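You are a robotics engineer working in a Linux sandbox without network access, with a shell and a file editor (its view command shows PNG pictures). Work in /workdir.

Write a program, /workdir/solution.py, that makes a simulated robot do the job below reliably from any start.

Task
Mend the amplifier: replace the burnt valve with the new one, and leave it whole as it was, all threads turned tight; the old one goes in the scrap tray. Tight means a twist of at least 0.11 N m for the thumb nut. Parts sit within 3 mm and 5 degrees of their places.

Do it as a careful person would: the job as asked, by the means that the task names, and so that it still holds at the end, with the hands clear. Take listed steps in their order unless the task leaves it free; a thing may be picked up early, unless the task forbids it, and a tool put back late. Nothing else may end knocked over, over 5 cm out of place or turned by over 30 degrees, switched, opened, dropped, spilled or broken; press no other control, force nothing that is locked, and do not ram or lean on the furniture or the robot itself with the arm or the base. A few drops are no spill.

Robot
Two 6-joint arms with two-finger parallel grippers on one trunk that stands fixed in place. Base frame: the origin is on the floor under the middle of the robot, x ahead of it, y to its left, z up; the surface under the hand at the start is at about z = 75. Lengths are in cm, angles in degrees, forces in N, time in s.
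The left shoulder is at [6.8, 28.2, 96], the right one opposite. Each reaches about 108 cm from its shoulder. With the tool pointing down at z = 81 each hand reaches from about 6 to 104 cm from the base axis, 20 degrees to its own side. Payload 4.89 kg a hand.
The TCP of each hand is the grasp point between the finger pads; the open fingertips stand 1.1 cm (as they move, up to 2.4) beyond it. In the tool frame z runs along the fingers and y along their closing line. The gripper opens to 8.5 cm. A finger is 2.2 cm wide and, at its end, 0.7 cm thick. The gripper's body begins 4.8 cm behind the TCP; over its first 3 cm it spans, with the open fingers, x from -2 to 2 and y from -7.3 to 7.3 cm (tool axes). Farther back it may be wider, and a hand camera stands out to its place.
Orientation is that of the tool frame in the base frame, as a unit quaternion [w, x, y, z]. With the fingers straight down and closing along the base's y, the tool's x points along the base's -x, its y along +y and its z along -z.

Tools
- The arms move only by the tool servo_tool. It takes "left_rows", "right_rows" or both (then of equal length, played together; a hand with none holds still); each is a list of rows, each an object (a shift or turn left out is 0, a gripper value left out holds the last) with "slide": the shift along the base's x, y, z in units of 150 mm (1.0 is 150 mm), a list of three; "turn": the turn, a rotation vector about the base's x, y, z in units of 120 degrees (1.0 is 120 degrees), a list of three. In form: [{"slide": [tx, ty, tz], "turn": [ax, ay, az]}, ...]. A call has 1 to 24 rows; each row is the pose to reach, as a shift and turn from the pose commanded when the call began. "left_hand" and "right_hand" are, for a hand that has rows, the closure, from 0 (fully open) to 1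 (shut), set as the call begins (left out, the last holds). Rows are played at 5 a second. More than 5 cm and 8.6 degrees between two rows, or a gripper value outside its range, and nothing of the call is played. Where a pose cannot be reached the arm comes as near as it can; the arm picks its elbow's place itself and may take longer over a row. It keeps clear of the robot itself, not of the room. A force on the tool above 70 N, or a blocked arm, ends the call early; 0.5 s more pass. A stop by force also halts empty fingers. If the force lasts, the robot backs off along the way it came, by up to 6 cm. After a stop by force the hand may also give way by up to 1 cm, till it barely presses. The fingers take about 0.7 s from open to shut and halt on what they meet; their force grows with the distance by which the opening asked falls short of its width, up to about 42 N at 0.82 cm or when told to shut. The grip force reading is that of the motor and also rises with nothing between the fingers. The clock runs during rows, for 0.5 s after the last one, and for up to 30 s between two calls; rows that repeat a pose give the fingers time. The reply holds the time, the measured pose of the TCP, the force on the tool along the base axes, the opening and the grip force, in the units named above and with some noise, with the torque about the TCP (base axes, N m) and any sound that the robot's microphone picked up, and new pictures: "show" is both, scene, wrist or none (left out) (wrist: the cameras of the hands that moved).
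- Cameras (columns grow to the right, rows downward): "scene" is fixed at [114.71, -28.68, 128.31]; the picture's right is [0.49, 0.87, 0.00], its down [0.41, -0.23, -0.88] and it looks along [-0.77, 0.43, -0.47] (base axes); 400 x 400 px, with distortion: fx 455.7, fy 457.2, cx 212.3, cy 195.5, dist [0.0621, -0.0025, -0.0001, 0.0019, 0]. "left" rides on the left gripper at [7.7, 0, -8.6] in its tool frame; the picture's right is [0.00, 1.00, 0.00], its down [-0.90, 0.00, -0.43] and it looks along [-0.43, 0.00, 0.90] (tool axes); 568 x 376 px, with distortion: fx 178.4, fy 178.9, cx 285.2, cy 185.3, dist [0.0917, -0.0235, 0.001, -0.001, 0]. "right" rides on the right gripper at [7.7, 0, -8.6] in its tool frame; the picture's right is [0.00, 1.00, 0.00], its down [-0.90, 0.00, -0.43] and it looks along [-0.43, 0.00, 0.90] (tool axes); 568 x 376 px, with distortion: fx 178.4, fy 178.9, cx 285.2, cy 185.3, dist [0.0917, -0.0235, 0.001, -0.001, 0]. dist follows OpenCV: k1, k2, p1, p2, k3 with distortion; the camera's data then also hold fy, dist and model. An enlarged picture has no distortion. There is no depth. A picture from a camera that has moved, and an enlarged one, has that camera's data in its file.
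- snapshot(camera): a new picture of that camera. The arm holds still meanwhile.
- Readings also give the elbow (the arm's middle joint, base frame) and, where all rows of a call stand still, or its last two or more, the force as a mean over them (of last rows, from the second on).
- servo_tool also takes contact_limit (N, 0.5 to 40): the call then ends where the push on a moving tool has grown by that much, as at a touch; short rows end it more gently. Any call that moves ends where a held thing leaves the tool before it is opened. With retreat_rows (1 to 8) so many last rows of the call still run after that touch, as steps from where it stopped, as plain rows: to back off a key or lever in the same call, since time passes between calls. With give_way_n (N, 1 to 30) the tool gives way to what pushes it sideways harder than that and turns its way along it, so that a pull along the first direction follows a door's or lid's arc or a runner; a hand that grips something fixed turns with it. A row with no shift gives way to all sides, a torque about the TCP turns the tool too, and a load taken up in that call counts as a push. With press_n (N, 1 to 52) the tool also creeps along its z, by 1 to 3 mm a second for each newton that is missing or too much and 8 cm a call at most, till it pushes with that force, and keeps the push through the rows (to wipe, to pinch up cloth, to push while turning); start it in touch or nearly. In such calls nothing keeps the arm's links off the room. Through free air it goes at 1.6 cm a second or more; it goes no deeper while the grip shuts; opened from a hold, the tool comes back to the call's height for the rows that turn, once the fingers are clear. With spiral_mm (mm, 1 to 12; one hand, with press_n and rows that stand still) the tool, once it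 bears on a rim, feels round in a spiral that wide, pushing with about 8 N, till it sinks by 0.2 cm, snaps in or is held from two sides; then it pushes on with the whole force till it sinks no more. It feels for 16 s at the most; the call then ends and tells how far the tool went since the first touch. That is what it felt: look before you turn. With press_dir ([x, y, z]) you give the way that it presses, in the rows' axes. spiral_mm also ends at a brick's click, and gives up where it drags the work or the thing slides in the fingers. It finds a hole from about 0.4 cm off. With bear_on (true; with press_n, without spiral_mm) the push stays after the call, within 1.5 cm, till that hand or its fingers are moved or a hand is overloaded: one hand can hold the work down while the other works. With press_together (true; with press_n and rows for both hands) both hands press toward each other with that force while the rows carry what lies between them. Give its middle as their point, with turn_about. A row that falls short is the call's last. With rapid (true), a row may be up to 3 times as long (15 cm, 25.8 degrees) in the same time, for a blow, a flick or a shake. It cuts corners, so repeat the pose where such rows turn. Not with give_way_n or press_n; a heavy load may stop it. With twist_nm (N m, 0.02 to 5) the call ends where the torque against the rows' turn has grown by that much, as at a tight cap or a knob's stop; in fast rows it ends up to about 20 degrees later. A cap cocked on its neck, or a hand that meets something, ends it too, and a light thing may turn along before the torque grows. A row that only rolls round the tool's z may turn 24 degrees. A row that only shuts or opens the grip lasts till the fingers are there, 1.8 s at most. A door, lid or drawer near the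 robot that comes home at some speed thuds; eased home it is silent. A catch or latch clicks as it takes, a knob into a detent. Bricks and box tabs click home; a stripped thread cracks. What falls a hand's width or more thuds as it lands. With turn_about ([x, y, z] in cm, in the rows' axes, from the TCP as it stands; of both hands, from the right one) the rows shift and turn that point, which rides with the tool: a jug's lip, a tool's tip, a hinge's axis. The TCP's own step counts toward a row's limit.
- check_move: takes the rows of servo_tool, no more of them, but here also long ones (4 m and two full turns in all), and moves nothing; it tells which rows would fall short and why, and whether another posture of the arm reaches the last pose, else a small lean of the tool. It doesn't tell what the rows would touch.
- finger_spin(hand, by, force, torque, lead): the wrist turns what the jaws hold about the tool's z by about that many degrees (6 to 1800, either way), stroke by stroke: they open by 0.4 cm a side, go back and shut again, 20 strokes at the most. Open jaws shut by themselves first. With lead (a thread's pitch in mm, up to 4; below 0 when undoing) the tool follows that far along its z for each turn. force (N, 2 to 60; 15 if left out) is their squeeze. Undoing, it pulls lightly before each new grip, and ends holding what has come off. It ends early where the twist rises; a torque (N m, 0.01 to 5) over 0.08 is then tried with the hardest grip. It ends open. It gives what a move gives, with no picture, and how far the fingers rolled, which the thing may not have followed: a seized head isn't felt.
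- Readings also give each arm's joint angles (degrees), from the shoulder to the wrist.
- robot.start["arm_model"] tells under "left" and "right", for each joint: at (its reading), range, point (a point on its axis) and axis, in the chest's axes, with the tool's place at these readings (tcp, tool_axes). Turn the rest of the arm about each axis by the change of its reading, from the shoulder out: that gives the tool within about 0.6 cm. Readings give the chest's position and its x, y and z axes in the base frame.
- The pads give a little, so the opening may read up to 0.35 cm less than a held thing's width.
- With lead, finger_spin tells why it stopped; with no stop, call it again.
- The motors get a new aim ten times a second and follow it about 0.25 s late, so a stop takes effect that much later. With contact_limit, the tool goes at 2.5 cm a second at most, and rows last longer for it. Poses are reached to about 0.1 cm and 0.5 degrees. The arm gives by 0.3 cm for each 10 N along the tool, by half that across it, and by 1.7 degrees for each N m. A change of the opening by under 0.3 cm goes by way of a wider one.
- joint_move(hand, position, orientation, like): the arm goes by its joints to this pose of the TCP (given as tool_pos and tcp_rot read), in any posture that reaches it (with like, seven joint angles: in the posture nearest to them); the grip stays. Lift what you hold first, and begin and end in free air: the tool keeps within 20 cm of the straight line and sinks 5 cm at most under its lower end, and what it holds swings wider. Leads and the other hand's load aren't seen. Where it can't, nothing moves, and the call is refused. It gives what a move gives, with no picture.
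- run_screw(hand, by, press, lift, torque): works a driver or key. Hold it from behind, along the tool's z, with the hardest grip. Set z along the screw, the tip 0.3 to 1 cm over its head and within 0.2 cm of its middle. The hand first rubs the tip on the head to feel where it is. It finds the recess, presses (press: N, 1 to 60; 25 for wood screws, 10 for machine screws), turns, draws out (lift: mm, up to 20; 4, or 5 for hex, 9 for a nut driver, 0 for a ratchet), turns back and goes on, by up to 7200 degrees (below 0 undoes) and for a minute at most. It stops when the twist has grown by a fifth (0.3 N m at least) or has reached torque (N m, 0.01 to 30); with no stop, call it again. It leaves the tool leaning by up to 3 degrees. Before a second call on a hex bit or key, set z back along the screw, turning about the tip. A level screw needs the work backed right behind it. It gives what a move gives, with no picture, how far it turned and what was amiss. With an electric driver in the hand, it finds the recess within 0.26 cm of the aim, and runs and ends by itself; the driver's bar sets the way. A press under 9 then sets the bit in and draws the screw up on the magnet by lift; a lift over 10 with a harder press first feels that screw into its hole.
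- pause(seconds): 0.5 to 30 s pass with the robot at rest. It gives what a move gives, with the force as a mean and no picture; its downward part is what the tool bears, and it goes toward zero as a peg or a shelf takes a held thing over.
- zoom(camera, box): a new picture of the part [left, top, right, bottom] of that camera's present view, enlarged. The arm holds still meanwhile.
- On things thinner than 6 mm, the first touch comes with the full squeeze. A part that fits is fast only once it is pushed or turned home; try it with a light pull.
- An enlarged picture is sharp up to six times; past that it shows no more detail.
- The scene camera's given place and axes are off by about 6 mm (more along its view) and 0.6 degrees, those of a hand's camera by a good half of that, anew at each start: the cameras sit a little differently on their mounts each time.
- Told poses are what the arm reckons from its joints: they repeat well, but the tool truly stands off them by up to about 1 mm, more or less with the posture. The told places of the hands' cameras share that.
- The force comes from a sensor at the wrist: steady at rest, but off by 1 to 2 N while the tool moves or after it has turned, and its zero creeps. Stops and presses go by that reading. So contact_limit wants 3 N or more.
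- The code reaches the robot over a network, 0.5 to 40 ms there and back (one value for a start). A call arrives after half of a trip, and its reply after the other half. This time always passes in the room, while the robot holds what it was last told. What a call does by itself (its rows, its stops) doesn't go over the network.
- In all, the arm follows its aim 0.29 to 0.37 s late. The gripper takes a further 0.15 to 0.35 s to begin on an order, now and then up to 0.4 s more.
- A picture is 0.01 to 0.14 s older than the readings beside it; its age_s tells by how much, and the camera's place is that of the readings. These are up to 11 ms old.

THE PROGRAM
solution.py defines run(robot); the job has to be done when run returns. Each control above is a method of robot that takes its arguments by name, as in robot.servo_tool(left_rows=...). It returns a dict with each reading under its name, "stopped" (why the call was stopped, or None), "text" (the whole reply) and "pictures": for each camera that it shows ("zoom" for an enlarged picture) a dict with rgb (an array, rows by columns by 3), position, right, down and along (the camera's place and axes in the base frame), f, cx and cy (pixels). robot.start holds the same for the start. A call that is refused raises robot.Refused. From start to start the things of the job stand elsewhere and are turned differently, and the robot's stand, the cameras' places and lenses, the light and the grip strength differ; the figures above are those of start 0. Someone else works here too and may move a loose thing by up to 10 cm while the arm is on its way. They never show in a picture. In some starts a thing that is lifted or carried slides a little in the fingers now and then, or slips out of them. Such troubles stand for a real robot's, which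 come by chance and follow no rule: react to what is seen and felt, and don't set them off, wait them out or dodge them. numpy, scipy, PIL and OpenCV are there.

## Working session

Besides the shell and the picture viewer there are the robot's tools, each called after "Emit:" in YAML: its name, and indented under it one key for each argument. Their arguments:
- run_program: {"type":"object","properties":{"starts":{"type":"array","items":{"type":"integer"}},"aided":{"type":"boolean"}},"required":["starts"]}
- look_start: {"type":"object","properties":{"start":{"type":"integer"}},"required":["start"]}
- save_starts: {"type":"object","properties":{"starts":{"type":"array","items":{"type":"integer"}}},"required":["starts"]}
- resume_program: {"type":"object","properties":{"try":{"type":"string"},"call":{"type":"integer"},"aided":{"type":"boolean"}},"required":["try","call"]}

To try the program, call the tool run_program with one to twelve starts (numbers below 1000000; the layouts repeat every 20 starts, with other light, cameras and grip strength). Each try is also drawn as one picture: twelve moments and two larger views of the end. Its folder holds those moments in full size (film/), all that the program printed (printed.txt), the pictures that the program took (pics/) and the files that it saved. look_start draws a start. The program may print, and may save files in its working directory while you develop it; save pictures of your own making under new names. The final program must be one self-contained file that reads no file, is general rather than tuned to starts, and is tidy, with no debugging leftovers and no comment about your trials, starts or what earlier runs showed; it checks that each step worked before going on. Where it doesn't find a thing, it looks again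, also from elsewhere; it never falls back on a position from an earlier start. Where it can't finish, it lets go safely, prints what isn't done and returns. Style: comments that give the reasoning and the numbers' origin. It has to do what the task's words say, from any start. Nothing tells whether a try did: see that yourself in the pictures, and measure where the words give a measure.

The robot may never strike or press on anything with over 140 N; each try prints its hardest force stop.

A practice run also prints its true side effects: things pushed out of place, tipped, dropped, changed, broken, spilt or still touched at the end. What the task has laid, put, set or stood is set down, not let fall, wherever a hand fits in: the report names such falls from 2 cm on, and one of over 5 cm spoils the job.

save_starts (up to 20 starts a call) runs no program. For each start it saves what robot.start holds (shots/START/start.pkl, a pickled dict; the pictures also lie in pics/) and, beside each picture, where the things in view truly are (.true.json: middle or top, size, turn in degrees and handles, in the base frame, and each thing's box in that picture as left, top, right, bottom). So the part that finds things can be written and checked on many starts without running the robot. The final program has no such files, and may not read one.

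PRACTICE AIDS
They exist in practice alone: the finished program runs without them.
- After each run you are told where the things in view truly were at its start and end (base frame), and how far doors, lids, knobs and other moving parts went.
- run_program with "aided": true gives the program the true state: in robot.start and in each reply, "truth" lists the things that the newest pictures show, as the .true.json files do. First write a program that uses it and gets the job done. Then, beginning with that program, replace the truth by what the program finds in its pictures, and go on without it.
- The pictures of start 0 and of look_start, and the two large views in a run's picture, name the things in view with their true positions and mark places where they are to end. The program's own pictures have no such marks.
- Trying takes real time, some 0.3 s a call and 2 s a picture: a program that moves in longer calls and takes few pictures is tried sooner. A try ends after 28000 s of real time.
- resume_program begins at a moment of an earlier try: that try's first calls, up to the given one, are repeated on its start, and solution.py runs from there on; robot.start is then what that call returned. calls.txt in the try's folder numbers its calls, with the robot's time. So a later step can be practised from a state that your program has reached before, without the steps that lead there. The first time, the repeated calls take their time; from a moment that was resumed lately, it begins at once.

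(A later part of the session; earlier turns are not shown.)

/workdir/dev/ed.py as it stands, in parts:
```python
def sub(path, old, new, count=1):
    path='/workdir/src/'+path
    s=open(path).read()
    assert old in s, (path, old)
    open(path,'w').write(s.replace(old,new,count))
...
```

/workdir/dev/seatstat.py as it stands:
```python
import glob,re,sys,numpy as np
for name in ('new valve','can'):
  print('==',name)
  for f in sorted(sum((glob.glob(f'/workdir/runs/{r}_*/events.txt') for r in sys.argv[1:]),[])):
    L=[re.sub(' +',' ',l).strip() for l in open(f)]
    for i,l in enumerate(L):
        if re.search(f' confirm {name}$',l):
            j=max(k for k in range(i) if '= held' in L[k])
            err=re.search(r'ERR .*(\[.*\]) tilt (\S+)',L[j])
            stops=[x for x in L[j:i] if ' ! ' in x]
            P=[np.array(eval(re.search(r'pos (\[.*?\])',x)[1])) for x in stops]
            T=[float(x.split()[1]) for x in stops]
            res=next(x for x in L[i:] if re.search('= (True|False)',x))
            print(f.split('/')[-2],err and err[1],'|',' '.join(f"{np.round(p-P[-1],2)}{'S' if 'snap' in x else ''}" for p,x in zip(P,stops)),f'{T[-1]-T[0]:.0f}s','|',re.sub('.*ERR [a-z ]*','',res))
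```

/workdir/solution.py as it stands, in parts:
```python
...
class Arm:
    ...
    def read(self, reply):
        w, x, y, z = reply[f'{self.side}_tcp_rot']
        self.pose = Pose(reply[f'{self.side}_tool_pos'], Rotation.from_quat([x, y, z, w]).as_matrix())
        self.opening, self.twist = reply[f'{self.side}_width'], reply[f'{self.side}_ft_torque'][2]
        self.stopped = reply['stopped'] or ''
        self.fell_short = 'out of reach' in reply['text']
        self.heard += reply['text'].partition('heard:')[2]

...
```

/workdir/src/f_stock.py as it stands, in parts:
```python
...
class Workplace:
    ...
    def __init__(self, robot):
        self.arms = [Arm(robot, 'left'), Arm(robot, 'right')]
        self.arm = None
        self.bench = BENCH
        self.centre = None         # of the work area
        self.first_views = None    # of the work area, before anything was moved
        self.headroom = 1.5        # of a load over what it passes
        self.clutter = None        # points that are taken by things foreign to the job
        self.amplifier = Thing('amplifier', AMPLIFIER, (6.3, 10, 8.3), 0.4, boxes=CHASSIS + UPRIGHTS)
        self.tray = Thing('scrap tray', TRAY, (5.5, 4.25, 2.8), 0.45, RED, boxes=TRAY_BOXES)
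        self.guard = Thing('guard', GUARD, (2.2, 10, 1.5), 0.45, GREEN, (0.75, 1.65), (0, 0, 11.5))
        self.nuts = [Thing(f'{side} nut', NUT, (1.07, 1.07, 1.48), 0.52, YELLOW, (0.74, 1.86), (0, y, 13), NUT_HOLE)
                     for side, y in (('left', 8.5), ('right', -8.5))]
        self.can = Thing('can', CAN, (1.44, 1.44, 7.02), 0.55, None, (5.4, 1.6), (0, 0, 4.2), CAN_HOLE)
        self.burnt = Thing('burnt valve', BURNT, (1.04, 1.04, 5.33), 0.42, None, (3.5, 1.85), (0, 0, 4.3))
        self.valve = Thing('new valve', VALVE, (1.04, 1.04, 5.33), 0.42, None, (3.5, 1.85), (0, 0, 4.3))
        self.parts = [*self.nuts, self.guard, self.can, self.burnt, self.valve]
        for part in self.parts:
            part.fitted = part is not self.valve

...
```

Emit:
run_program:
  starts: [67,68,69,70,71,72,73,74,75,76]
  aided: true

```text
start 67: the program ran to its end; ended at 1538 s after 518 calls; force stops 0; side effects: none; picture: runs/037_start67/film.png
truly, at the start (base frame, cm): valve guard middle [66.0, -2.0, 87.2], turned -90.0 degrees; new valve middle [58.4, -7.2, 77.8], turned -124.0 degrees; power valve middle [66.0, 2.4, 83.1], turned -90.0 degrees; power valve middle [66.0, -6.4, 83.1], turned -90.0 degrees; screening can middle [66.0, -2.0, 82.7], turned -90.0 degrees; thumb nut middle [66.0, 6.5, 88.7], turned -90.0 degrees; thumb nut middle [66.0, -10.5, 88.7], turned -90.0 degrees; burnt valve middle [66.0, -2.0, 82.2], turned -90.0 degrees; scrap top [70.0, -22.0, 75.4], turned -90.0 degrees; valve holder middle [70.0, 15.0, 76.2], turned -90.0 degrees; scrap tray middle [70.0, -22.0, 76.4], turned -90.0 degrees; marker middle [80.8, 19.8, 75.7], turned -86.0 degrees; amplifier middle [69.0, -2.0, 81.9], turned -90.0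 degrees; drive middle [86.8, 29.0, 80.8], turned -90.0 degrees; charger switch middle [85.7, 13.6, 78.0], turned to -12.0 degrees (shut -12.0, open 12.0); pen middle [80.9, 40.4, 75.4], turned -93.0 degrees
truly, at the end (base frame, cm): valve guard middle [66.0, -2.0, 87.2], turned -90.0 degrees; new valve middle [66.0, -2.0, 82.2], turned 174.0 degrees; power valve middle [66.0, 2.4, 83.1], turned -90.0 degrees; power valve middle [66.0, -6.4, 83.1], turned -90.0 degrees; screening can middle [66.0, -2.0, 82.7], turned -99.0 degrees; thumb nut middle [66.0, 6.5, 88.7], turned 123.0 degrees; thumb nut middle [66.0, -10.5, 88.7], turned -69.0 degrees; burnt valve middle [70.0, -22.1, 76.5], turned -74.0 degrees; scrap top [70.0, -22.0, 75.4], turned -90.0 degrees
truly, parts that move: charger switch turns from -12 (shut) to 12 (open) degrees: -12 at the start, -12 to -12 on the way, -12 at the end; second spring contact slides from 0 (shut) to 4 (open) mm: -0 at the start, -0 to -0 on the way, -0 at the end; first spring contact slides from 0 (shut) to 4 (open) mm: -0 at the start, -0 to -0 on the way, -0 at the end; copy button slides from 0 (shut) to 2 (open) mm: -0 at the start, -0 to -0 on the way, -0 at the end; dock switch turns from -12 (shut) to 12 (open) degrees: -12 at the start, -12 to -12 on the way, -12 at the end
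the left nut slipped out of the fingers; trying again
the left nut lies the other way round; trying again
The left nut has borne a twist of 0.21 N m.
The right nut has borne a twist of 0.21 N m.
The amplifier is mended.

start 68: the program ran to its end; ended at 1540 s after 463 calls; force stops 0; side effects: none; picture: runs/037_start68/film.png
truly, at the start (base frame, cm): valve guard middle [61.0, 3.0, 87.2], turned -90.0 degrees; new valve middle [58.4, 19.2, 77.8], turned -108.0 degrees; power valve middle [61.0, 7.4, 83.1], turned -90.0 degrees; power valve middle [61.0, -1.4, 83.1], turned -90.0 degrees; screening can middle [61.0, 3.0, 82.7], turned -90.0 degrees; thumb nut middle [61.0, 11.5, 88.7], turned -90.0 degrees; thumb nut middle [61.0, -5.5, 88.7], turned -90.0 degrees; burnt valve middle [61.0, 3.0, 82.2], turned -90.0 degrees; scrap top [65.0, -17.0, 75.4], turned -90.0 degrees; scrap tray middle [65.0, -17.0, 76.4], turned -90.0 degrees; guitar pick middle [76.9, -16.9, 75.1], turned -90.0 degrees; guitar pick middle [81.3, -21.5, 75.1], turned -40.0 degrees; tin lid middle [80.0, -9.0, 77.8], turned -90.0 degrees; valve holder middle [65.0, 20.0, 76.2], turned -90.0 degrees; pick tin middle [80.0, -9.0, 76.5], turned -90.0 degrees; amplifier middle [64.0, 3.0, 81.9], turned -90.0 degrees
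truly, at the end (base frame, cm): valve guard middle [61.0, 3.0, 87.2], turned -90.0 degrees; new valve middle [60.9, 3.0, 82.2], turned -113.0 degrees; power valve middle [60.9, 7.4, 83.1], turned -90.0 degrees; power valve middle [61.0, -1.4, 83.1], turned -90.0 degrees; screening can middle [60.9, 3.0, 82.7], turned -90.0 degrees; thumb nut middle [60.9, 11.5, 88.7], turned -77.0 degrees; thumb nut middle [61.0, -5.5, 88.7], turned -70.0 degrees; burnt valve middle [64.6, -16.9, 76.5], turned -75.0 degrees; scrap top [65.0, -17.0, 75.4], turned -90.0 degrees; valve holder middle [65.0, 20.0, 76.2], turned -90.0 degrees
truly, parts that move: charger switch turns from -12 (shut) to 12 (open) degrees: -12 at the start, -12 to -12 on the way, -12 at the end; second spring contact slides from 0 (shut) to 4 (open) mm: -0 at the start, -0 to -0 on the way, -0 at the end; first spring contact slides from 0 (shut) to 4 (open) mm: -0 at the start, -0 to -0 on the way, -0 at the end; dock switch turns from -12 (shut) to 12 (open) degrees: -12 at the start, -12 to -12 on the way, -12 at the end
The left nut has borne a twist of 0.22 N m.
The right nut has borne a twist of 0.23 N m.
The amplifier is mended.

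start 69: the program ran to its end; ended at 1578 s after 483 calls; force stops 0; side effects: none; picture: runs/037_start69/film.png
truly, at the start (base frame, cm): valve guard middle [66.0, -2.0, 87.2], turned -90.0 degrees; new valve middle [58.1, 8.3, 77.8], turned 4.0 degrees; power valve middle [66.0, 2.4, 83.1], turned -90.0 degrees; power valve middle [66.0, -6.4, 83.1], turned -90.0 degrees; screening can middle [66.0, -2.0, 82.7], turned -90.0 degrees; thumb nut middle [66.0, 6.5, 88.7], turned -90.0 degrees; thumb nut middle [66.0, -10.5, 88.7], turned -90.0 degrees; burnt valve middle [66.0, -2.0, 82.2], turned -90.0 degrees; scrap top [65.9, -19.4, 75.4], turned -22.0 degrees; valve holder middle [70.0, 15.0, 76.2], turned -90.0 degrees; amplifier middle [69.0, -2.0, 81.9], turned -90.0 degrees; scrap tray middle [65.9, -19.4, 76.4], turned -22.0 degrees
truly, at the end (base frame, cm): valve guard middle [66.0, -1.9, 87.2], turned -90.0 degrees; new valve middle [66.0, -2.1, 82.2], turned -72.0 degrees; power valve middle [66.0, 2.4, 83.1], turned -90.0 degrees; power valve middle [66.0, -6.4, 83.1], turned -90.0 degrees; screening can middle [66.0, -2.0, 82.7], turned -90.0 degrees; thumb nut middle [66.0, 6.5, 88.7], turned -75.0 degrees; thumb nut middle [66.0, -10.5, 88.7], turned -89.0 degrees; burnt valve middle [65.5, -19.5, 76.5], turned -46.0 degrees; scrap top [65.9, -19.4, 75.4], turned -22.0 degrees
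truly, parts that move: charger switch turns from -12 (shut) to 12 (open) degrees: -12 at the start, -12 to -12 on the way, -12 at the end; second spring contact slides from 0 (shut) to 4 (open) mm: -0 at the start, -0 to -0 on the way, -0 at the end; first spring contact slides from 0 (shut) to 4 (open) mm: -0 at the start, -0 to -0 on the way, -0 at the end; copy button slides from 0 (shut) to 2 (open) mm: -0 at the start, -0 to -0 on the way, -0 at the end; dock switch turns from -12 (shut) to 12 (open) degrees: -12 at the start, -12 to -12 on the way, -12 at the end
The left nut has borne a twist of 0.24 N m.
The right nut has borne a twist of 0.25 N m.
The amplifier is mended.

start 70: the program ran to its end; ended at 1512 s after 470 calls; force stops 0; side effects: none; picture: runs/037_start70/film.png
truly, at the start (base frame, cm): valve guard middle [71.0, 13.0, 87.2], turned -90.0 degrees; new valve middle [72.2, 36.6, 77.8], turned -133.0 degrees; power valve middle [71.0, 17.4, 83.1], turned -90.0 degrees; power valve middle [71.0, 8.6, 83.1], turned -90.0 degrees; screening can middle [71.0, 13.0, 82.7], turned -90.0 degrees; thumb nut middle [71.0, 21.5, 88.7], turned -90.0 degrees; thumb nut middle [71.0, 4.5, 88.7], turned -90.0 degrees; burnt valve middle [71.0, 13.0, 82.2], turned -90.0 degrees; scrap top [69.2, -4.3, 75.4], turned -17.0 degrees; valve holder middle [75.0, 30.0, 76.2], turned -90.0 degrees; amplifier middle [74.0, 13.0, 81.9], turned -90.0 degrees
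truly, at the end (base frame, cm): valve guard middle [71.0, 13.0, 87.2], turned -90.0 degrees; new valve middle [71.0, 13.0, 82.1], turned -134.0 degrees; power valve middle [71.0, 17.4, 83.1], turned -90.0 degrees; power valve middle [71.0, 8.6, 83.1], turned -90.0 degrees; screening can middle [71.0, 13.0, 82.7], turned -80.0 degrees; thumb nut middle [71.0, 21.5, 88.7], turned -58.0 degrees; thumb nut middle [71.0, 4.5, 88.7], turned -63.0 degrees; burnt valve middle [68.3, -3.4, 76.4], turned -79.0 degrees; scrap top [69.2, -4.3, 75.4], turned -17.0 degrees
truly, parts that move: charger switch turns from -12 (shut) to 12 (open) degrees: -12 at the start, -12 to -12 on the way, -12 at the end; second spring contact slides from 0 (shut) to 4 (open) mm: -0 at the start, -0 to -0 on the way, -0 at the end; first spring contact slides from 0 (shut) to 4 (open) mm: -0 at the start, -0 to -0 on the way, -0 at the end; dock switch turns from -12 (shut) to 12 (open) degrees: -12 at the start, -12 to -12 on the way, -12 at the end
the guard is not where it was; trying again
The left nut has borne a twist of 0.30 N m.
The right nut has borne a twist of 0.23 N m.
The amplifier is mended.

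start 71: the program ran to its end; ended at 1462 s after 444 calls; force stops 0; side effects: none; picture: runs/037_start71/film.png
truly, at the start (base frame, cm): valve guard middle [76.0, 13.0, 87.2], turned -90.0 degrees; new valve middle [66.9, 21.4, 77.8], turned 157.0 degrees; power valve middle [76.0, 17.4, 83.1], turned -90.0 degrees; power valve middle [76.0, 8.6, 83.1], turned -90.0 degrees; screening can middle [76.0, 13.0, 82.7], turned -90.0 degrees; thumb nut middle [76.0, 21.5, 88.7], turned -90.0 degrees; thumb nut middle [76.0, 4.5, 88.7], turned -90.0 degrees; burnt valve middle [76.0, 13.0, 82.2], turned -90.0 degrees; scrap top [75.2, -5.0, 75.4], turned -19.0 degrees; valve holder middle [80.0, 30.0, 76.2], turned -90.0 degrees; scrap tray middle [75.2, -5.0, 76.4], turned -19.0 degrees
truly, at the end (base frame, cm): valve guard middle [76.0, 13.0, 87.2], turned -90.0 degrees; new valve middle [76.0, 13.0, 82.2], turned 156.0 degrees; power valve middle [76.0, 17.4, 83.1], turned -90.0 degrees; power valve middle [76.0, 8.6, 83.1], turned -90.0 degrees; screening can middle [76.0, 13.0, 82.7], turned -90.0 degrees; thumb nut middle [76.0, 21.5, 88.7], turned -56.0 degrees; thumb nut middle [76.0, 4.5, 88.7], turned -110.0 degrees; burnt valve middle [74.6, -4.5, 76.4], turned -61.0 degrees; scrap top [75.2, -5.0, 75.4], turned -19.0 degrees
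truly, parts that move: charger switch turns from -12 (shut) to 12 (open) degrees: -12 at the start, -12 to -12 on the way, -12 at the end; second spring contact slides from 0 (shut) to 4 (open) mm: -0 at the start, -0 to -0 on the way, -0 at the end; first spring contact slides from 0 (shut) to 4 (open) mm: -0 at the start, -0 to -0 on the way, -0 at the end; dock switch turns from -12 (shut) to 12 (open) degrees: -12 at the start, -12 to -12 on the way, -12 at the end
The left nut has borne a twist of 0.28 N m.
The right nut has borne a twist of 0.33 N m.
The amplifier is mended.

start 72: the program ran to its end; ended at 1497 s after 475 calls; force stops 0; side effects: none; picture: runs/037_start72/film.png
truly, at the start (base frame, cm): valve guard middle [61.0, 3.0, 87.2], turned -90.0 degrees; new valve middle [74.4, 10.7, 77.8], turned -113.0 degrees; power valve middle [61.0, 7.4, 83.1], turned -90.0 degrees; power valve middle [61.0, -1.4, 83.1], turned -90.0 degrees; screening can middle [61.0, 3.0, 82.7], turned -90.0 degrees; thumb nut middle [61.0, 11.5, 88.7], turned -90.0 degrees; thumb nut middle [61.0, -5.5, 88.7], turned -90.0 degrees; burnt valve middle [61.0, 3.0, 82.2], turned -90.0 degrees; scrap top [65.0, -17.0, 75.4], turned -90.0 degrees; scrap tray middle [65.0, -17.0, 76.4], turned -90.0 degrees; valve holder middle [65.0, 20.0, 76.2], turned -90.0 degrees; guitar pick middle [76.9, -16.9, 75.1], turned -90.0 degrees; amplifier middle [64.0, 3.0, 81.9], turned -90.0 degrees; guitar pick middle [81.3, -21.5, 75.1], turned -40.0 degrees; tin lid middle [80.0, -9.0, 77.8], turned -90.0 degrees
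truly, at the end (base frame, cm): valve guard middle [61.1, 3.0, 87.2], turned -90.0 degrees; new valve middle [61.0, 3.0, 82.2], turned 178.0 degrees; power valve middle [61.0, 7.4, 83.1], turned -90.0 degrees; power valve middle [61.0, -1.4, 83.1], turned -90.0 degrees; screening can middle [61.0, 3.0, 82.7], turned -105.0 degrees; thumb nut middle [61.0, 11.5, 88.7], turned -57.0 degrees; thumb nut middle [61.0, -5.5, 88.7], turned 117.0 degrees; burnt valve middle [64.7, -16.8, 76.5], turned -76.0 degrees; scrap top [65.0, -17.0, 75.4], turned -90.0 degrees
truly, parts that move: charger switch turns from -12 (shut) to 12 (open) degrees: -12 at the start, -12 to -12 on the way, -12 at the end; second spring contact slides from 0 (shut) to 4 (open) mm: -0 at the start, -0 to -0 on the way, -0 at the end; first spring contact slides from 0 (shut) to 4 (open) mm: -0 at the start, -0 to -0 on the way, -0 at the end; dock switch turns from -12 (shut) to 12 (open) degrees: -12 at the start, -12 to -12 on the way, -12 at the end
The left nut has borne a twist of 0.20 N m.
The right nut has borne a twist of 0.29 N m.
The amplifier is mended.

start 73: the program ran to its end; ended at 1433 s after 450 calls; force stops 0; side effects: none; picture: runs/037_start73/film.png
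truly, at the start (base frame, cm): valve guard middle [66.0, 13.0, 87.2], turned -90.0 degrees; new valve middle [80.0, 21.1, 77.8], turned -67.0 degrees; power valve middle [66.0, 17.4, 83.1], turned -90.0 degrees; power valve middle [66.0, 8.6, 83.1], turned -90.0 degrees; screening can middle [66.0, 13.0, 82.7], turned -90.0 degrees; thumb nut middle [66.0, 21.5, 88.7], turned -90.0 degrees; thumb nut middle [66.0, 4.5, 88.7], turned -90.0 degrees; burnt valve middle [66.0, 13.0, 82.2], turned -90.0 degrees; scrap top [70.0, -7.0, 75.4], turned -90.0 degrees; valve holder middle [70.0, 30.0, 76.2], turned -90.0 degrees; drive middle [86.8, 44.0, 80.8], turned -90.0 degrees; scrap tray middle [70.0, -7.0, 76.4], turned -90.0 degrees; marker middle [80.8, 34.9, 75.7], turned -86.0 degrees; amplifier middle [69.0, 13.0, 81.9], turned -90.0 degrees; charger switch middle [85.7, 28.6, 78.0], turned to -12.0 degrees (shut -12.0, open 12.0); drive middle [91.0, 44.0, 80.8], turned -90.0 degrees
truly, at the end (base frame, cm): valve guard middle [65.9, 13.0, 87.2], turned -90.0 degrees; new valve middle [66.0, 13.0, 82.2], turned -152.0 degrees; power valve middle [66.0, 17.4, 83.1], turned -90.0 degrees; power valve middle [66.0, 8.6, 83.1], turned -90.0 degrees; screening can middle [66.0, 13.0, 82.7], turned -89.0 degrees; thumb nut middle [66.0, 21.5, 88.7], turned -65.0 degrees; thumb nut middle [66.0, 4.5, 88.7], turned -76.0 degrees; burnt valve middle [69.4, -6.3, 76.4], turned -76.0 degrees; scrap top [70.0, -7.0, 75.4], turned -90.0 degrees
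truly, parts that move: charger switch turns from -12 (shut) to 12 (open) degrees: -12 at the start, -12 to -12 on the way, -12 at the end; second spring contact slides from 0 (shut) to 4 (open) mm: -0 at the start, -0 to -0 on the way, -0 at the end; first spring contact slides from 0 (shut) to 4 (open) mm: -0 at the start, -0 to -0 on the way, -0 at the end; copy button slides from 0 (shut) to 2 (open) mm: -0 at the start, -0 to -0 on the way, -0 at the end; dock switch turns from -12 (shut) to 12 (open) degrees: -12 at the start, -12 to -12 on the way, -12 at the end
The left nut has borne a twist of 0.24 N m.
The right nut has borne a twist of 0.23 N m.
The amplifier is mended.

start 74: the program ran to its end; ended at 1485 s after 458 calls; force stops 0; side effects: none; picture: runs/037_start74/film.png
truly, at the start (base frame, cm): valve guard middle [66.0, 13.0, 87.2], turned -90.0 degrees; new valve middle [75.9, 32.8, 77.8], turned -170.0 degrees; power valve middle [66.0, 17.4, 83.1], turned -90.0 degrees; power valve middle [66.0, 8.6, 83.1], turned -90.0 degrees; screening can middle [66.0, 13.0, 82.7], turned -90.0 degrees; thumb nut middle [66.0, 21.5, 88.7], turned -90.0 degrees; thumb nut middle [66.0, 4.5, 88.7], turned -90.0 degrees; burnt valve middle [66.0, 13.0, 82.2], turned -90.0 degrees; scrap top [66.9, -5.3, 75.4], turned -130.0 degrees; scrap tray middle [66.9, -5.3, 76.4], turned -130.0 degrees; valve holder middle [70.0, 30.0, 76.2], turned -90.0 degrees; drive middle [86.8, 44.0, 80.8], turned -90.0 degrees; marker middle [80.8, 34.8, 75.7], turned -86.0 degrees; drive middle [91.0, 44.0, 80.8], turned -90.0 degrees; copy button middle [87.5, 56.2, 80.5], slid to -0.0 (shut 0.0, open 0.2); pen middle [80.9, 55.4, 75.4],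 turned -93.0 degrees
truly, at the end (base frame, cm): valve guard middle [66.0, 13.1, 87.2], turned -90.0 degrees; new valve middle [66.0, 13.0, 82.1], turned -167.0 degrees; power valve middle [66.0, 17.4, 83.1], turned -90.0 degrees; power valve middle [66.0, 8.6, 83.1], turned -90.0 degrees; screening can middle [66.0, 13.0, 82.7], turned -91.0 degrees; thumb nut middle [66.0, 21.5, 88.7], turned -65.0 degrees; thumb nut middle [66.0, 4.5, 88.7], turned -107.0 degrees; burnt valve middle [66.7, -5.0, 76.5], turned -61.0 degrees; scrap top [66.9, -5.3, 75.4], turned -130.0 degrees
truly, parts that move: copy button slides from 0 (shut) to 2 (open) mm: -0 at the start, -0 to -0 on the way, -0 at the end; charger switch turns from -12 (shut) to 12 (open) degrees: -12 at the start, -12 to -12 on the way, -12 at the end; second spring contact slides from 0 (shut) to 4 (open) mm: -0 at the start, -0 to -0 on the way, -0 at the end; first spring contact slides from 0 (shut) to 4 (open) mm: -0 at the start, -0 to -0 on the way, -0 at the end; dock switch turns from -12 (shut) to 12 (open) degrees: -12 at the start, -12 to -12 on the way, -12 at the end
The left nut has borne a twist of 0.24 N m.
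The right nut has borne a twist of 0.20 N m.
The amplifier is mended.

start 75: the program ran to its end; ended at 1452 s after 441 calls; force stops 0; side effects: none; picture: runs/037_start75/film.png
truly, at the start (base frame, cm): valve guard middle [81.0, 3.0, 87.2], turned -90.0 degrees; new valve middle [73.0, 16.4, 77.8], turned -166.0 degrees; power valve middle [81.0, 7.4, 83.1], turned -90.0 degrees; power valve middle [81.0, -1.4, 83.1], turned -90.0 degrees; screening can middle [81.0, 3.0, 82.7], turned -90.0 degrees; thumb nut middle [81.0, 11.5, 88.7], turned -90.0 degrees; thumb nut middle [81.0, -5.5, 88.7], turned -90.0 degrees; burnt valve middle [81.0, 3.0, 82.2], turned -90.0 degrees; scrap top [85.0, -17.0, 75.4], turned -90.0 degrees
truly, at the end (base frame, cm): valve guard middle [81.0, 3.0, 87.2], turned -90.0 degrees; new valve middle [81.0, 3.0, 82.2], turned -163.0 degrees; power valve middle [81.0, 7.4, 83.1], turned -90.0 degrees; power valve middle [81.0, -1.4, 83.1], turned -90.0 degrees; screening can middle [81.0, 3.0, 82.7], turned -90.0 degrees; thumb nut middle [81.0, 11.5, 88.7], turned -65.0 degrees; thumb nut middle [81.0, -5.5, 88.7], turned -101.0 degrees; burnt valve middle [84.6, -17.2, 76.5], turned 105.0 degrees; scrap top [85.0, -17.0, 75.4], turned -90.0 degrees
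truly, parts that move: charger switch turns from -12 (shut) to 12 (open) degrees: -12 at the start, -12 to -12 on the way, -12 at the end; second spring contact slides from 0 (shut) to 4 (open) mm: -0 at the start, -0 to -0 on the way, -0 at the end; first spring contact slides from 0 (shut) to 4 (open) mm: -0 at the start, -0 to -0 on the way, -0 at the end; dock switch turns from -12 (shut) to 12 (open) degrees: -12 at the start, -12 to -12 on the way, -12 at the end
The left nut has borne a twist of 0.22 N m.
The right nut has borne a twist of 0.22 N m.
The amplifier is mended.

start 76: the program ran to its end; ended at 1440 s after 438 calls; force stops 0; side effects: none; picture: runs/037_start76/film.png
truly, at the start (base frame, cm): valve guard middle [76.0, 3.0, 87.2], turned -90.0 degrees; new valve middle [68.5, 16.2, 77.8], turned -95.0 degrees; power valve middle [76.0, 7.4, 83.1], turned -90.0 degrees; power valve middle [76.0, -1.4, 83.1], turned -90.0 degrees; screening can middle [76.0, 3.0, 82.7], turned -90.0 degrees; thumb nut middle [76.0, 11.5, 88.7], turned -90.0 degrees; thumb nut middle [76.0, -5.5, 88.7], turned -90.0 degrees; burnt valve middle [76.0, 3.0, 82.2], turned -90.0 degrees; scrap top [80.0, -17.0, 75.4], turned -90.0 degrees; valve holder middle [80.0, 20.0, 76.2], turned -90.0 degrees; amplifier middle [79.0, 3.0, 81.9], turned -90.0 degrees
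truly, at the end (base frame, cm): valve guard middle [76.0, 3.0, 87.2], turned -90.0 degrees; new valve middle [76.0, 3.0, 82.1], turned -93.0 degrees; power valve middle [76.0, 7.4, 83.1], turned -90.0 degrees; power valve middle [76.0, -1.4, 83.1], turned -90.0 degrees; screening can middle [76.0, 3.0, 82.7], turned -90.0 degrees; thumb nut middle [76.0, 11.5, 88.7], turned -68.0 degrees; thumb nut middle [76.0, -5.5, 88.7], turned -76.0 degrees; burnt valve middle [79.4, -16.3, 76.4], turned -76.0 degrees; scrap top [80.0, -17.0, 75.4], turned -90.0 degrees
truly, parts that move: charger switch turns from -12 (shut) to 12 (open) degrees: -12 at the start, -12 to -12 on the way, -12 at the end; second spring contact slides from 0 (shut) to 4 (open) mm: -0 at the start, -0 to -0 on the way, -0 at the end; first spring contact slides from 0 (shut) to 4 (open) mm: -0 at the start, -0 to -0 on the way, -0 at the end; copy button slides from 0 (shut) to 2 (open) mm: -0 at the start, -0 to -0 on the way, -0 at the end; dock switch turns from -12 (shut) to 12 (open) degrees: -12 at the start, -12 to -12 on the way, -12 at the end
The left nut has borne a twist of 0.21 N m.
The right nut has borne a twist of 0.22 N m.
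The amplifier is mended.
```

```bash
cd /workdir && python dev/seatstat.py 037; cat dev/trace.py | head -130
```

```text
== new valve
037_start67 [0.06 0.07 0.09] | [ 0.02 -0.01  0.54] [0. 0. 0.]S 3s | [0.06 0.01 0.17] tilt 0.0/0
037_start68 [-0.05 0.01 0.11] | [ 0.   -0.01  0.55] [0. 0. 0.]S 4s | [-0.06 0.05 0.06] tilt 0.0/1
037_start69 [ 0.07 -0.02 0.09] | [0.   0.   0.55] [0. 0. 0.]S 4s | [-0. 0.04 0.08] tilt 0.0/1
037_start70 [0.01 0.09 0.15] | [-0.02  0.03  0.52] [0. 0. 0.]S 4s | [-0.03 0.06 0.16] tilt 0.0/0
037_start71 [-0.05 -0.08 0.08] | [0.01 0.02 0.55] [0. 0. 0.]S 4s | [-0.01 -0.09 0.06] tilt 0.0/1
037_start72 [ 0.08 -0.08 0.03] | [0.01 0.03 0.56] [0. 0. 0.]S 3s | [0.05 0.03 0.04] tilt 0.0/1
037_start73 [-0.08 -0.08 0.01] | [0.01 0.   0.7 ] [0. 0. 0.]S 4s | [-0.07 -0. 0.05] tilt 0.0/0
037_start74 [-0. 0.01 0.14] | [ 0.   -0.01  0.57] [0. 0. 0.]S 3s | [0.05 0.01 0.15] tilt 0.0/0
037_start75 [-0.05 0.05 0.07] | [ 0.   -0.01  0.56] [0. 0. 0.]S 4s | [-0.07 -0. 0.12] tilt 0.0/0
037_start76 [ 0.05 -0.05 -0. ] | [-0.02  0.    0.56] [0. 0. 0.]S 3s | [-0.01 0.02 0.08] tilt 0.0/0
== can
037_start67 [0.03 0.02 0.13] | [0. 0. 0.]S 0s | [0.04 0.01 0.12] tilt 0.0/0
037_start68 [-0.05 -0.02 -0.08] | [0. 0. 0.]S 0s | [-0.07 0. 0.03] tilt 0.0/0
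037_start69 [ 0.02 -0.09 0.08] | [0.01 0.05 0.8 ] [0.02 0.04 0.77] [0. 0. 0.]S 4s | [ 0.01 -0.03 0.11] tilt 0.0/0
037_start70 [-0.02 0.04 0.12] | [0. 0. 0.]S 0s | [-0.04 0.05 0.05] tilt 0.0/0
037_start71 [-0.05 -0.09 0.09] | [0. 0. 0.]S 0s | [-0.02 -0.06 0.04] tilt 0.0/0
037_start72 [0.01 0.06 0.14] | [0.04 0.   0.8 ] [ 0.04 -0.01  0.8 ] [0. 0. 0.]S 6s | [0.04 0.01 0.08] tilt 0.0/0
037_start73 [-0.04 -0.02 -0.02] | [-0.07  0.04  0.84] [-0.07  0.04  0.84] [0. 0. 0.]S 6s | [-0.06 0.01 0.05] tilt 0.0/0
037_start74 [0.06 0.04 0.06] | [0. 0. 0.]S 0s | [0.05 0.02 0.09] tilt 0.0/0
037_start75 [-0.09 -0. -0.02] | [0. 0. 0.]S 0s | [-0.07 -0. -0.01] tilt 0.0/0
037_start76 [ 0.03 -0.12 -0.08] | [0. 0. 0.]S 0s | [-0.01 0.02 0.03] tilt 0.0/0


# ---- development only
import pickle, time as _time
class Logged:
    def __init__(self, robot):
        self._r, self.start, self.Refused = robot, robot.start, robot.Refused
        self._f = open('log.pkl', 'wb'); self.n = -1; self.clock = 0; self.truth = {}
        self._put('start', {}, robot.start)
    def _put(self, name, kw, r):
        self.n += 1; self.clock = r.get('clock', self.clock)
        if r.get('truth'): self.truth = r['truth']
        d = dict(r)
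        d['pictures'] = {c: {**p, 'rgb': cv2.imencode('.png', p['rgb'])[1]} for c, p in r.get('pictures', {}).items()}
        pickle.dump((name, '/'.join(_stack[-2:]), kw, d), self._f); self._f.flush()
        heard = [l for l in r['text'].split('\n') if 'heard' in l]
        if r['stopped'] or heard or name == 'finger_spin':
            s = 'right' if 'right_rows' in kw or kw.get('hand') == 'right' else 'left'
            _note(f"! {name} {(r['stopped'] or '')[:70]} {heard} pos {r[s + '_tool_pos']} F {r[s + '_wrist_force']} T {r[s + '_ft_torque'][2]} w {r[s + '_width']}")
    def __getattr__(self, name):
        fn = getattr(self._r, name)
        def call(**kw):
            r = fn(**kw); self._put(name, kw, r); return r
        return call
_stack = []; _R = []; _ev = []
def _note(s): print(f"{_R[0].n:4d} {_R[0].clock:6.1f} " + ' ' * len(_stack) + s, file=_ev[0], flush=True)
def _show(x):
    if isinstance(x, Pose): return f"[{x.t[0]:.2f} {x.t[1]:.2f} {x.t[2]:.2f} y{x.yaw:.1f} t{x.tilt:.1f}]"
    if isinstance(x, Thing): return x.name
    if isinstance(x, (float, np.floating)): return f"{x:.2f}"
    if isinstance(x, np.ndarray) and x.size < 7: return str(np.round(x, 2))
    if isinstance(x, (bool, int, str, np.bool_)): return str(x)
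    if isinstance(x, tuple): return ' '.join(map(_show, x))
    return ''
_TRUE = {'guard': 'valve guard', 'can': 'screening can', 'left nut': 'thumb nut', 'right nut': 'thumb nut'}
def _err(th, pose):
    ts = [t for t in _R[0].truth if t['name'] == _TRUE.get(th.name, th.name) and 'centre' in t]
    if not ts or pose is None: return ''
    mid = pose((2.85 if 'valve' in th.name else 6.95 if th.name == 'amplifier' else th.height / 2) * Z + (3 * X if th.name == 'amplifier' else 0))
    t = min(ts, key=lambda t: np.linalg.norm(mid - t['centre']))
    return f" ERR {th.name} {np.round(mid - t['centre'], 2)} tilt {pose.tilt:.1f}/{t.get('tilt')}"
def _wrap(owner, name):
    fn = getattr(owner, name)
    def wrapped(self, *a, **k):
        th = next((x for x in a if isinstance(x, Thing)), None)
        _note(f"{name} {_show(a)}"); _stack.append(name + (':' + th.name if th else ''))
        try: out = fn(self, *a, **k)
        except Exception as e:
            _stack.pop(); _note(f"{name} RAISED {e}"); raise
        _stack.pop()
        if name == 'check_hold': _note(f"= held {_show(self.arm.held)} slant {self.slant():.1f}" + _err(self.arm.load, self.arm.pose @ self.arm.held))
        elif name in ('glance', 'inspect'): _note(f"= {_show(out)} {_show(th.pose)}" + _err(th, th.pose))
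        elif _show(out): _note(f"= {_show(out)}")
        return out
    setattr(owner, name, wrapped)
for _n in 'calibrate find inspect glance sight survey retire carry'.split(): _wrap(Workplace, _n)
for _n in 'best take draw_out check_hold park discard seat confirm unscrew start_thread screw_on withdraw set_down tighten line_up'.split():
    if hasattr(Job, _n): _wrap(Job, _n)
_fit, _scan, _run = fit, scan, run
def fit(*a, **k):
    out = _fit(*a, **k)
    if not _stack or not _stack[-1].startswith('calibrate'): _note(f"fit {_show(out)}")
    return out
def scan(*a, **k):
    t = _time.process_time(); out = _scan(*a, **k); _note(f"scan {_time.process_time() - t:.1f}s {_show(tuple(out))}"); return out
def run(robot):
    _ev.append(open('events.txt', 'w')); _R.append(Logged(robot))
    (experiment if 'experiment' in globals() else _run)(_R[0])


# state at the start of each step, for resumed tries
def _pp(p): return p and (p.t, p.R)
def _up(p): return p and Pose(*p)
def _dump(job):
    things = {t.name: (_pp(t.pose), t.fitted, t.lost) for t in (job.amplifier, job.tray, *job.parts)}
    arms = [(_pp(a.mount), a.load and a.load.name, _pp(a.held), _pp(a.aim), _pp(a.pose), a.opening) for a in job.arms]
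    return dict(things=things, arms=arms, arm=job.arm and job.arms.index(job.arm), bench=job.bench,
                clutter=job.clutter and np.array(job.clutter.data), n=_R[0].n, centre=job.centre,
                first=[(cv2.imencode('.png', v.rgb)[1], v.f, v.centre, _pp(v.told), _pp(v.camera), cv2.imencode('.png', v.open)[1]) for v in job.first_views or []] if _count[0] == 1 else None)
def restore(run, step):
    """The job as it stood before that step of that run."""
    s = pickle.load(open(f'/workdir/runs/{run}/state_{step}.pkl', 'rb'))
    robot = _R[0]; now = robot.start
    start = pickle.load(open(f'/workdir/runs/{run}/log.pkl', 'rb'))[3]
    for p in start['pictures'].values(): p['rgb'] = cv2.imdecode(p['rgb'], -1)
    robot.start = start; job = Job(robot)
    names = {t.name: t for t in (job.amplifier, job.tray, *job.parts)}
    for k, (p, f, l) in s['things'].items(): names[k].pose, names[k].fitted, names[k].lost = _up(p), f, l
    for a, (m, load, held, aim, pose, op) in zip(job.arms, s['arms']):
        a.mount, a.load, a.held, a.aim, a.pose, a.opening = _up(m), load and names[load], _up(held), _up(aim), _up(pose), op
    job.arm, job.bench, job.clutter = job.arms[s['arm']], s['bench'], cKDTree(s['clutter'])
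    job.centre, job.first_views = s['centre'], []
    for rgb, f, c, told, cam, op in pickle.load(open(f'/workdir/runs/{run}/state_1.pkl', 'rb'))['first']:
        v = View(dict(rgb=cv2.imdecode(rgb, -1), f=f, cx=c[0], cy=c[1], position=told[0], right=told[1][:, 0], down=told[1][:, 1], along=told[1][:, 2]))
        v.camera, v.open = _up(cam), cv2.imdecode(op, -1); job.first_views.append(v)
    _count[0] = step
    return job
_persist, _count = Job.persist, [0]
def _new_persist(self, step, *a):
    if self.arm: pickle.dump(_dump(self), open(f'state_{_count[0]}.pkl', 'wb'))
    _note(f'STEP {_count[0]}'); _count[0] += 1
    return _persist(self, step, *a)
Job.persist = _new_persist
```

```bash
cd /workdir && python - <<'E'
import numpy as np
from scipy.spatial import cKDTree
t=cKDTree(np.empty((0,3)))
print(t.query(np.zeros((2,3))), t.query(np.zeros((2,3)),[5])[0][:,0], t.data.shape, t.query(np.zeros((2,3)),distance_upper_bound=1)[0])
E
PYTHONPATH=dev:$PYTHONPATH python - <<'E'
from ed import *
sub('f_stock.py',"""        self.clutter = None        # points that are taken by things foreign to the job
""","""        self.clutter = cKDTree(np.empty((0, 3)))    # points that are taken by things foreign to the job
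""")
E
./mk.sh final; awk 'length>120' solution.py; python - <<'E'
import ast,re,collections
src=open('/workdir/solution.py').read()
tree=ast.parse(src)
defs=set()
for n in ast.walk(tree):
    if isinstance(n,(ast.FunctionDef,ast.ClassDef)): defs.add(n.name)
    if isinstance(n,ast.Name) and isinstance(n.ctx,ast.Store): defs.add(n.id)
    if isinstance(n,ast.Attribute) and isinstance(n.ctx,ast.Store): defs.add(n.attr)
    if isinstance(n,ast.arg): defs.add(n.arg)
used=collections.Counter()
for n in ast.walk(tree):
    if isinstance(n,ast.Name) and isinstance(n.ctx,ast.Load): used[n.id]+=1
    if isinstance(n,ast.Attribute) and isinstance(n.ctx,ast.Load): used[n.attr]+=1
print([d for d in defs if not used[d]])
print(re.findall(r'.*(?:open\(|truth|pickle|trial|start \d).*',src))
E
```

```text
(array([inf, inf]), array([0, 0])) [inf inf] (0, 3) [inf inf]
1528 solution.py
['__call__', '__add__', '__sub__', '_', '__matmul__']
[]
```

```bash
cd /workdir && rm -rf dev/src_038 && cp -r src dev/src_038 && cp solution.py dev/solution_038.py
```

```text
(no output)
```

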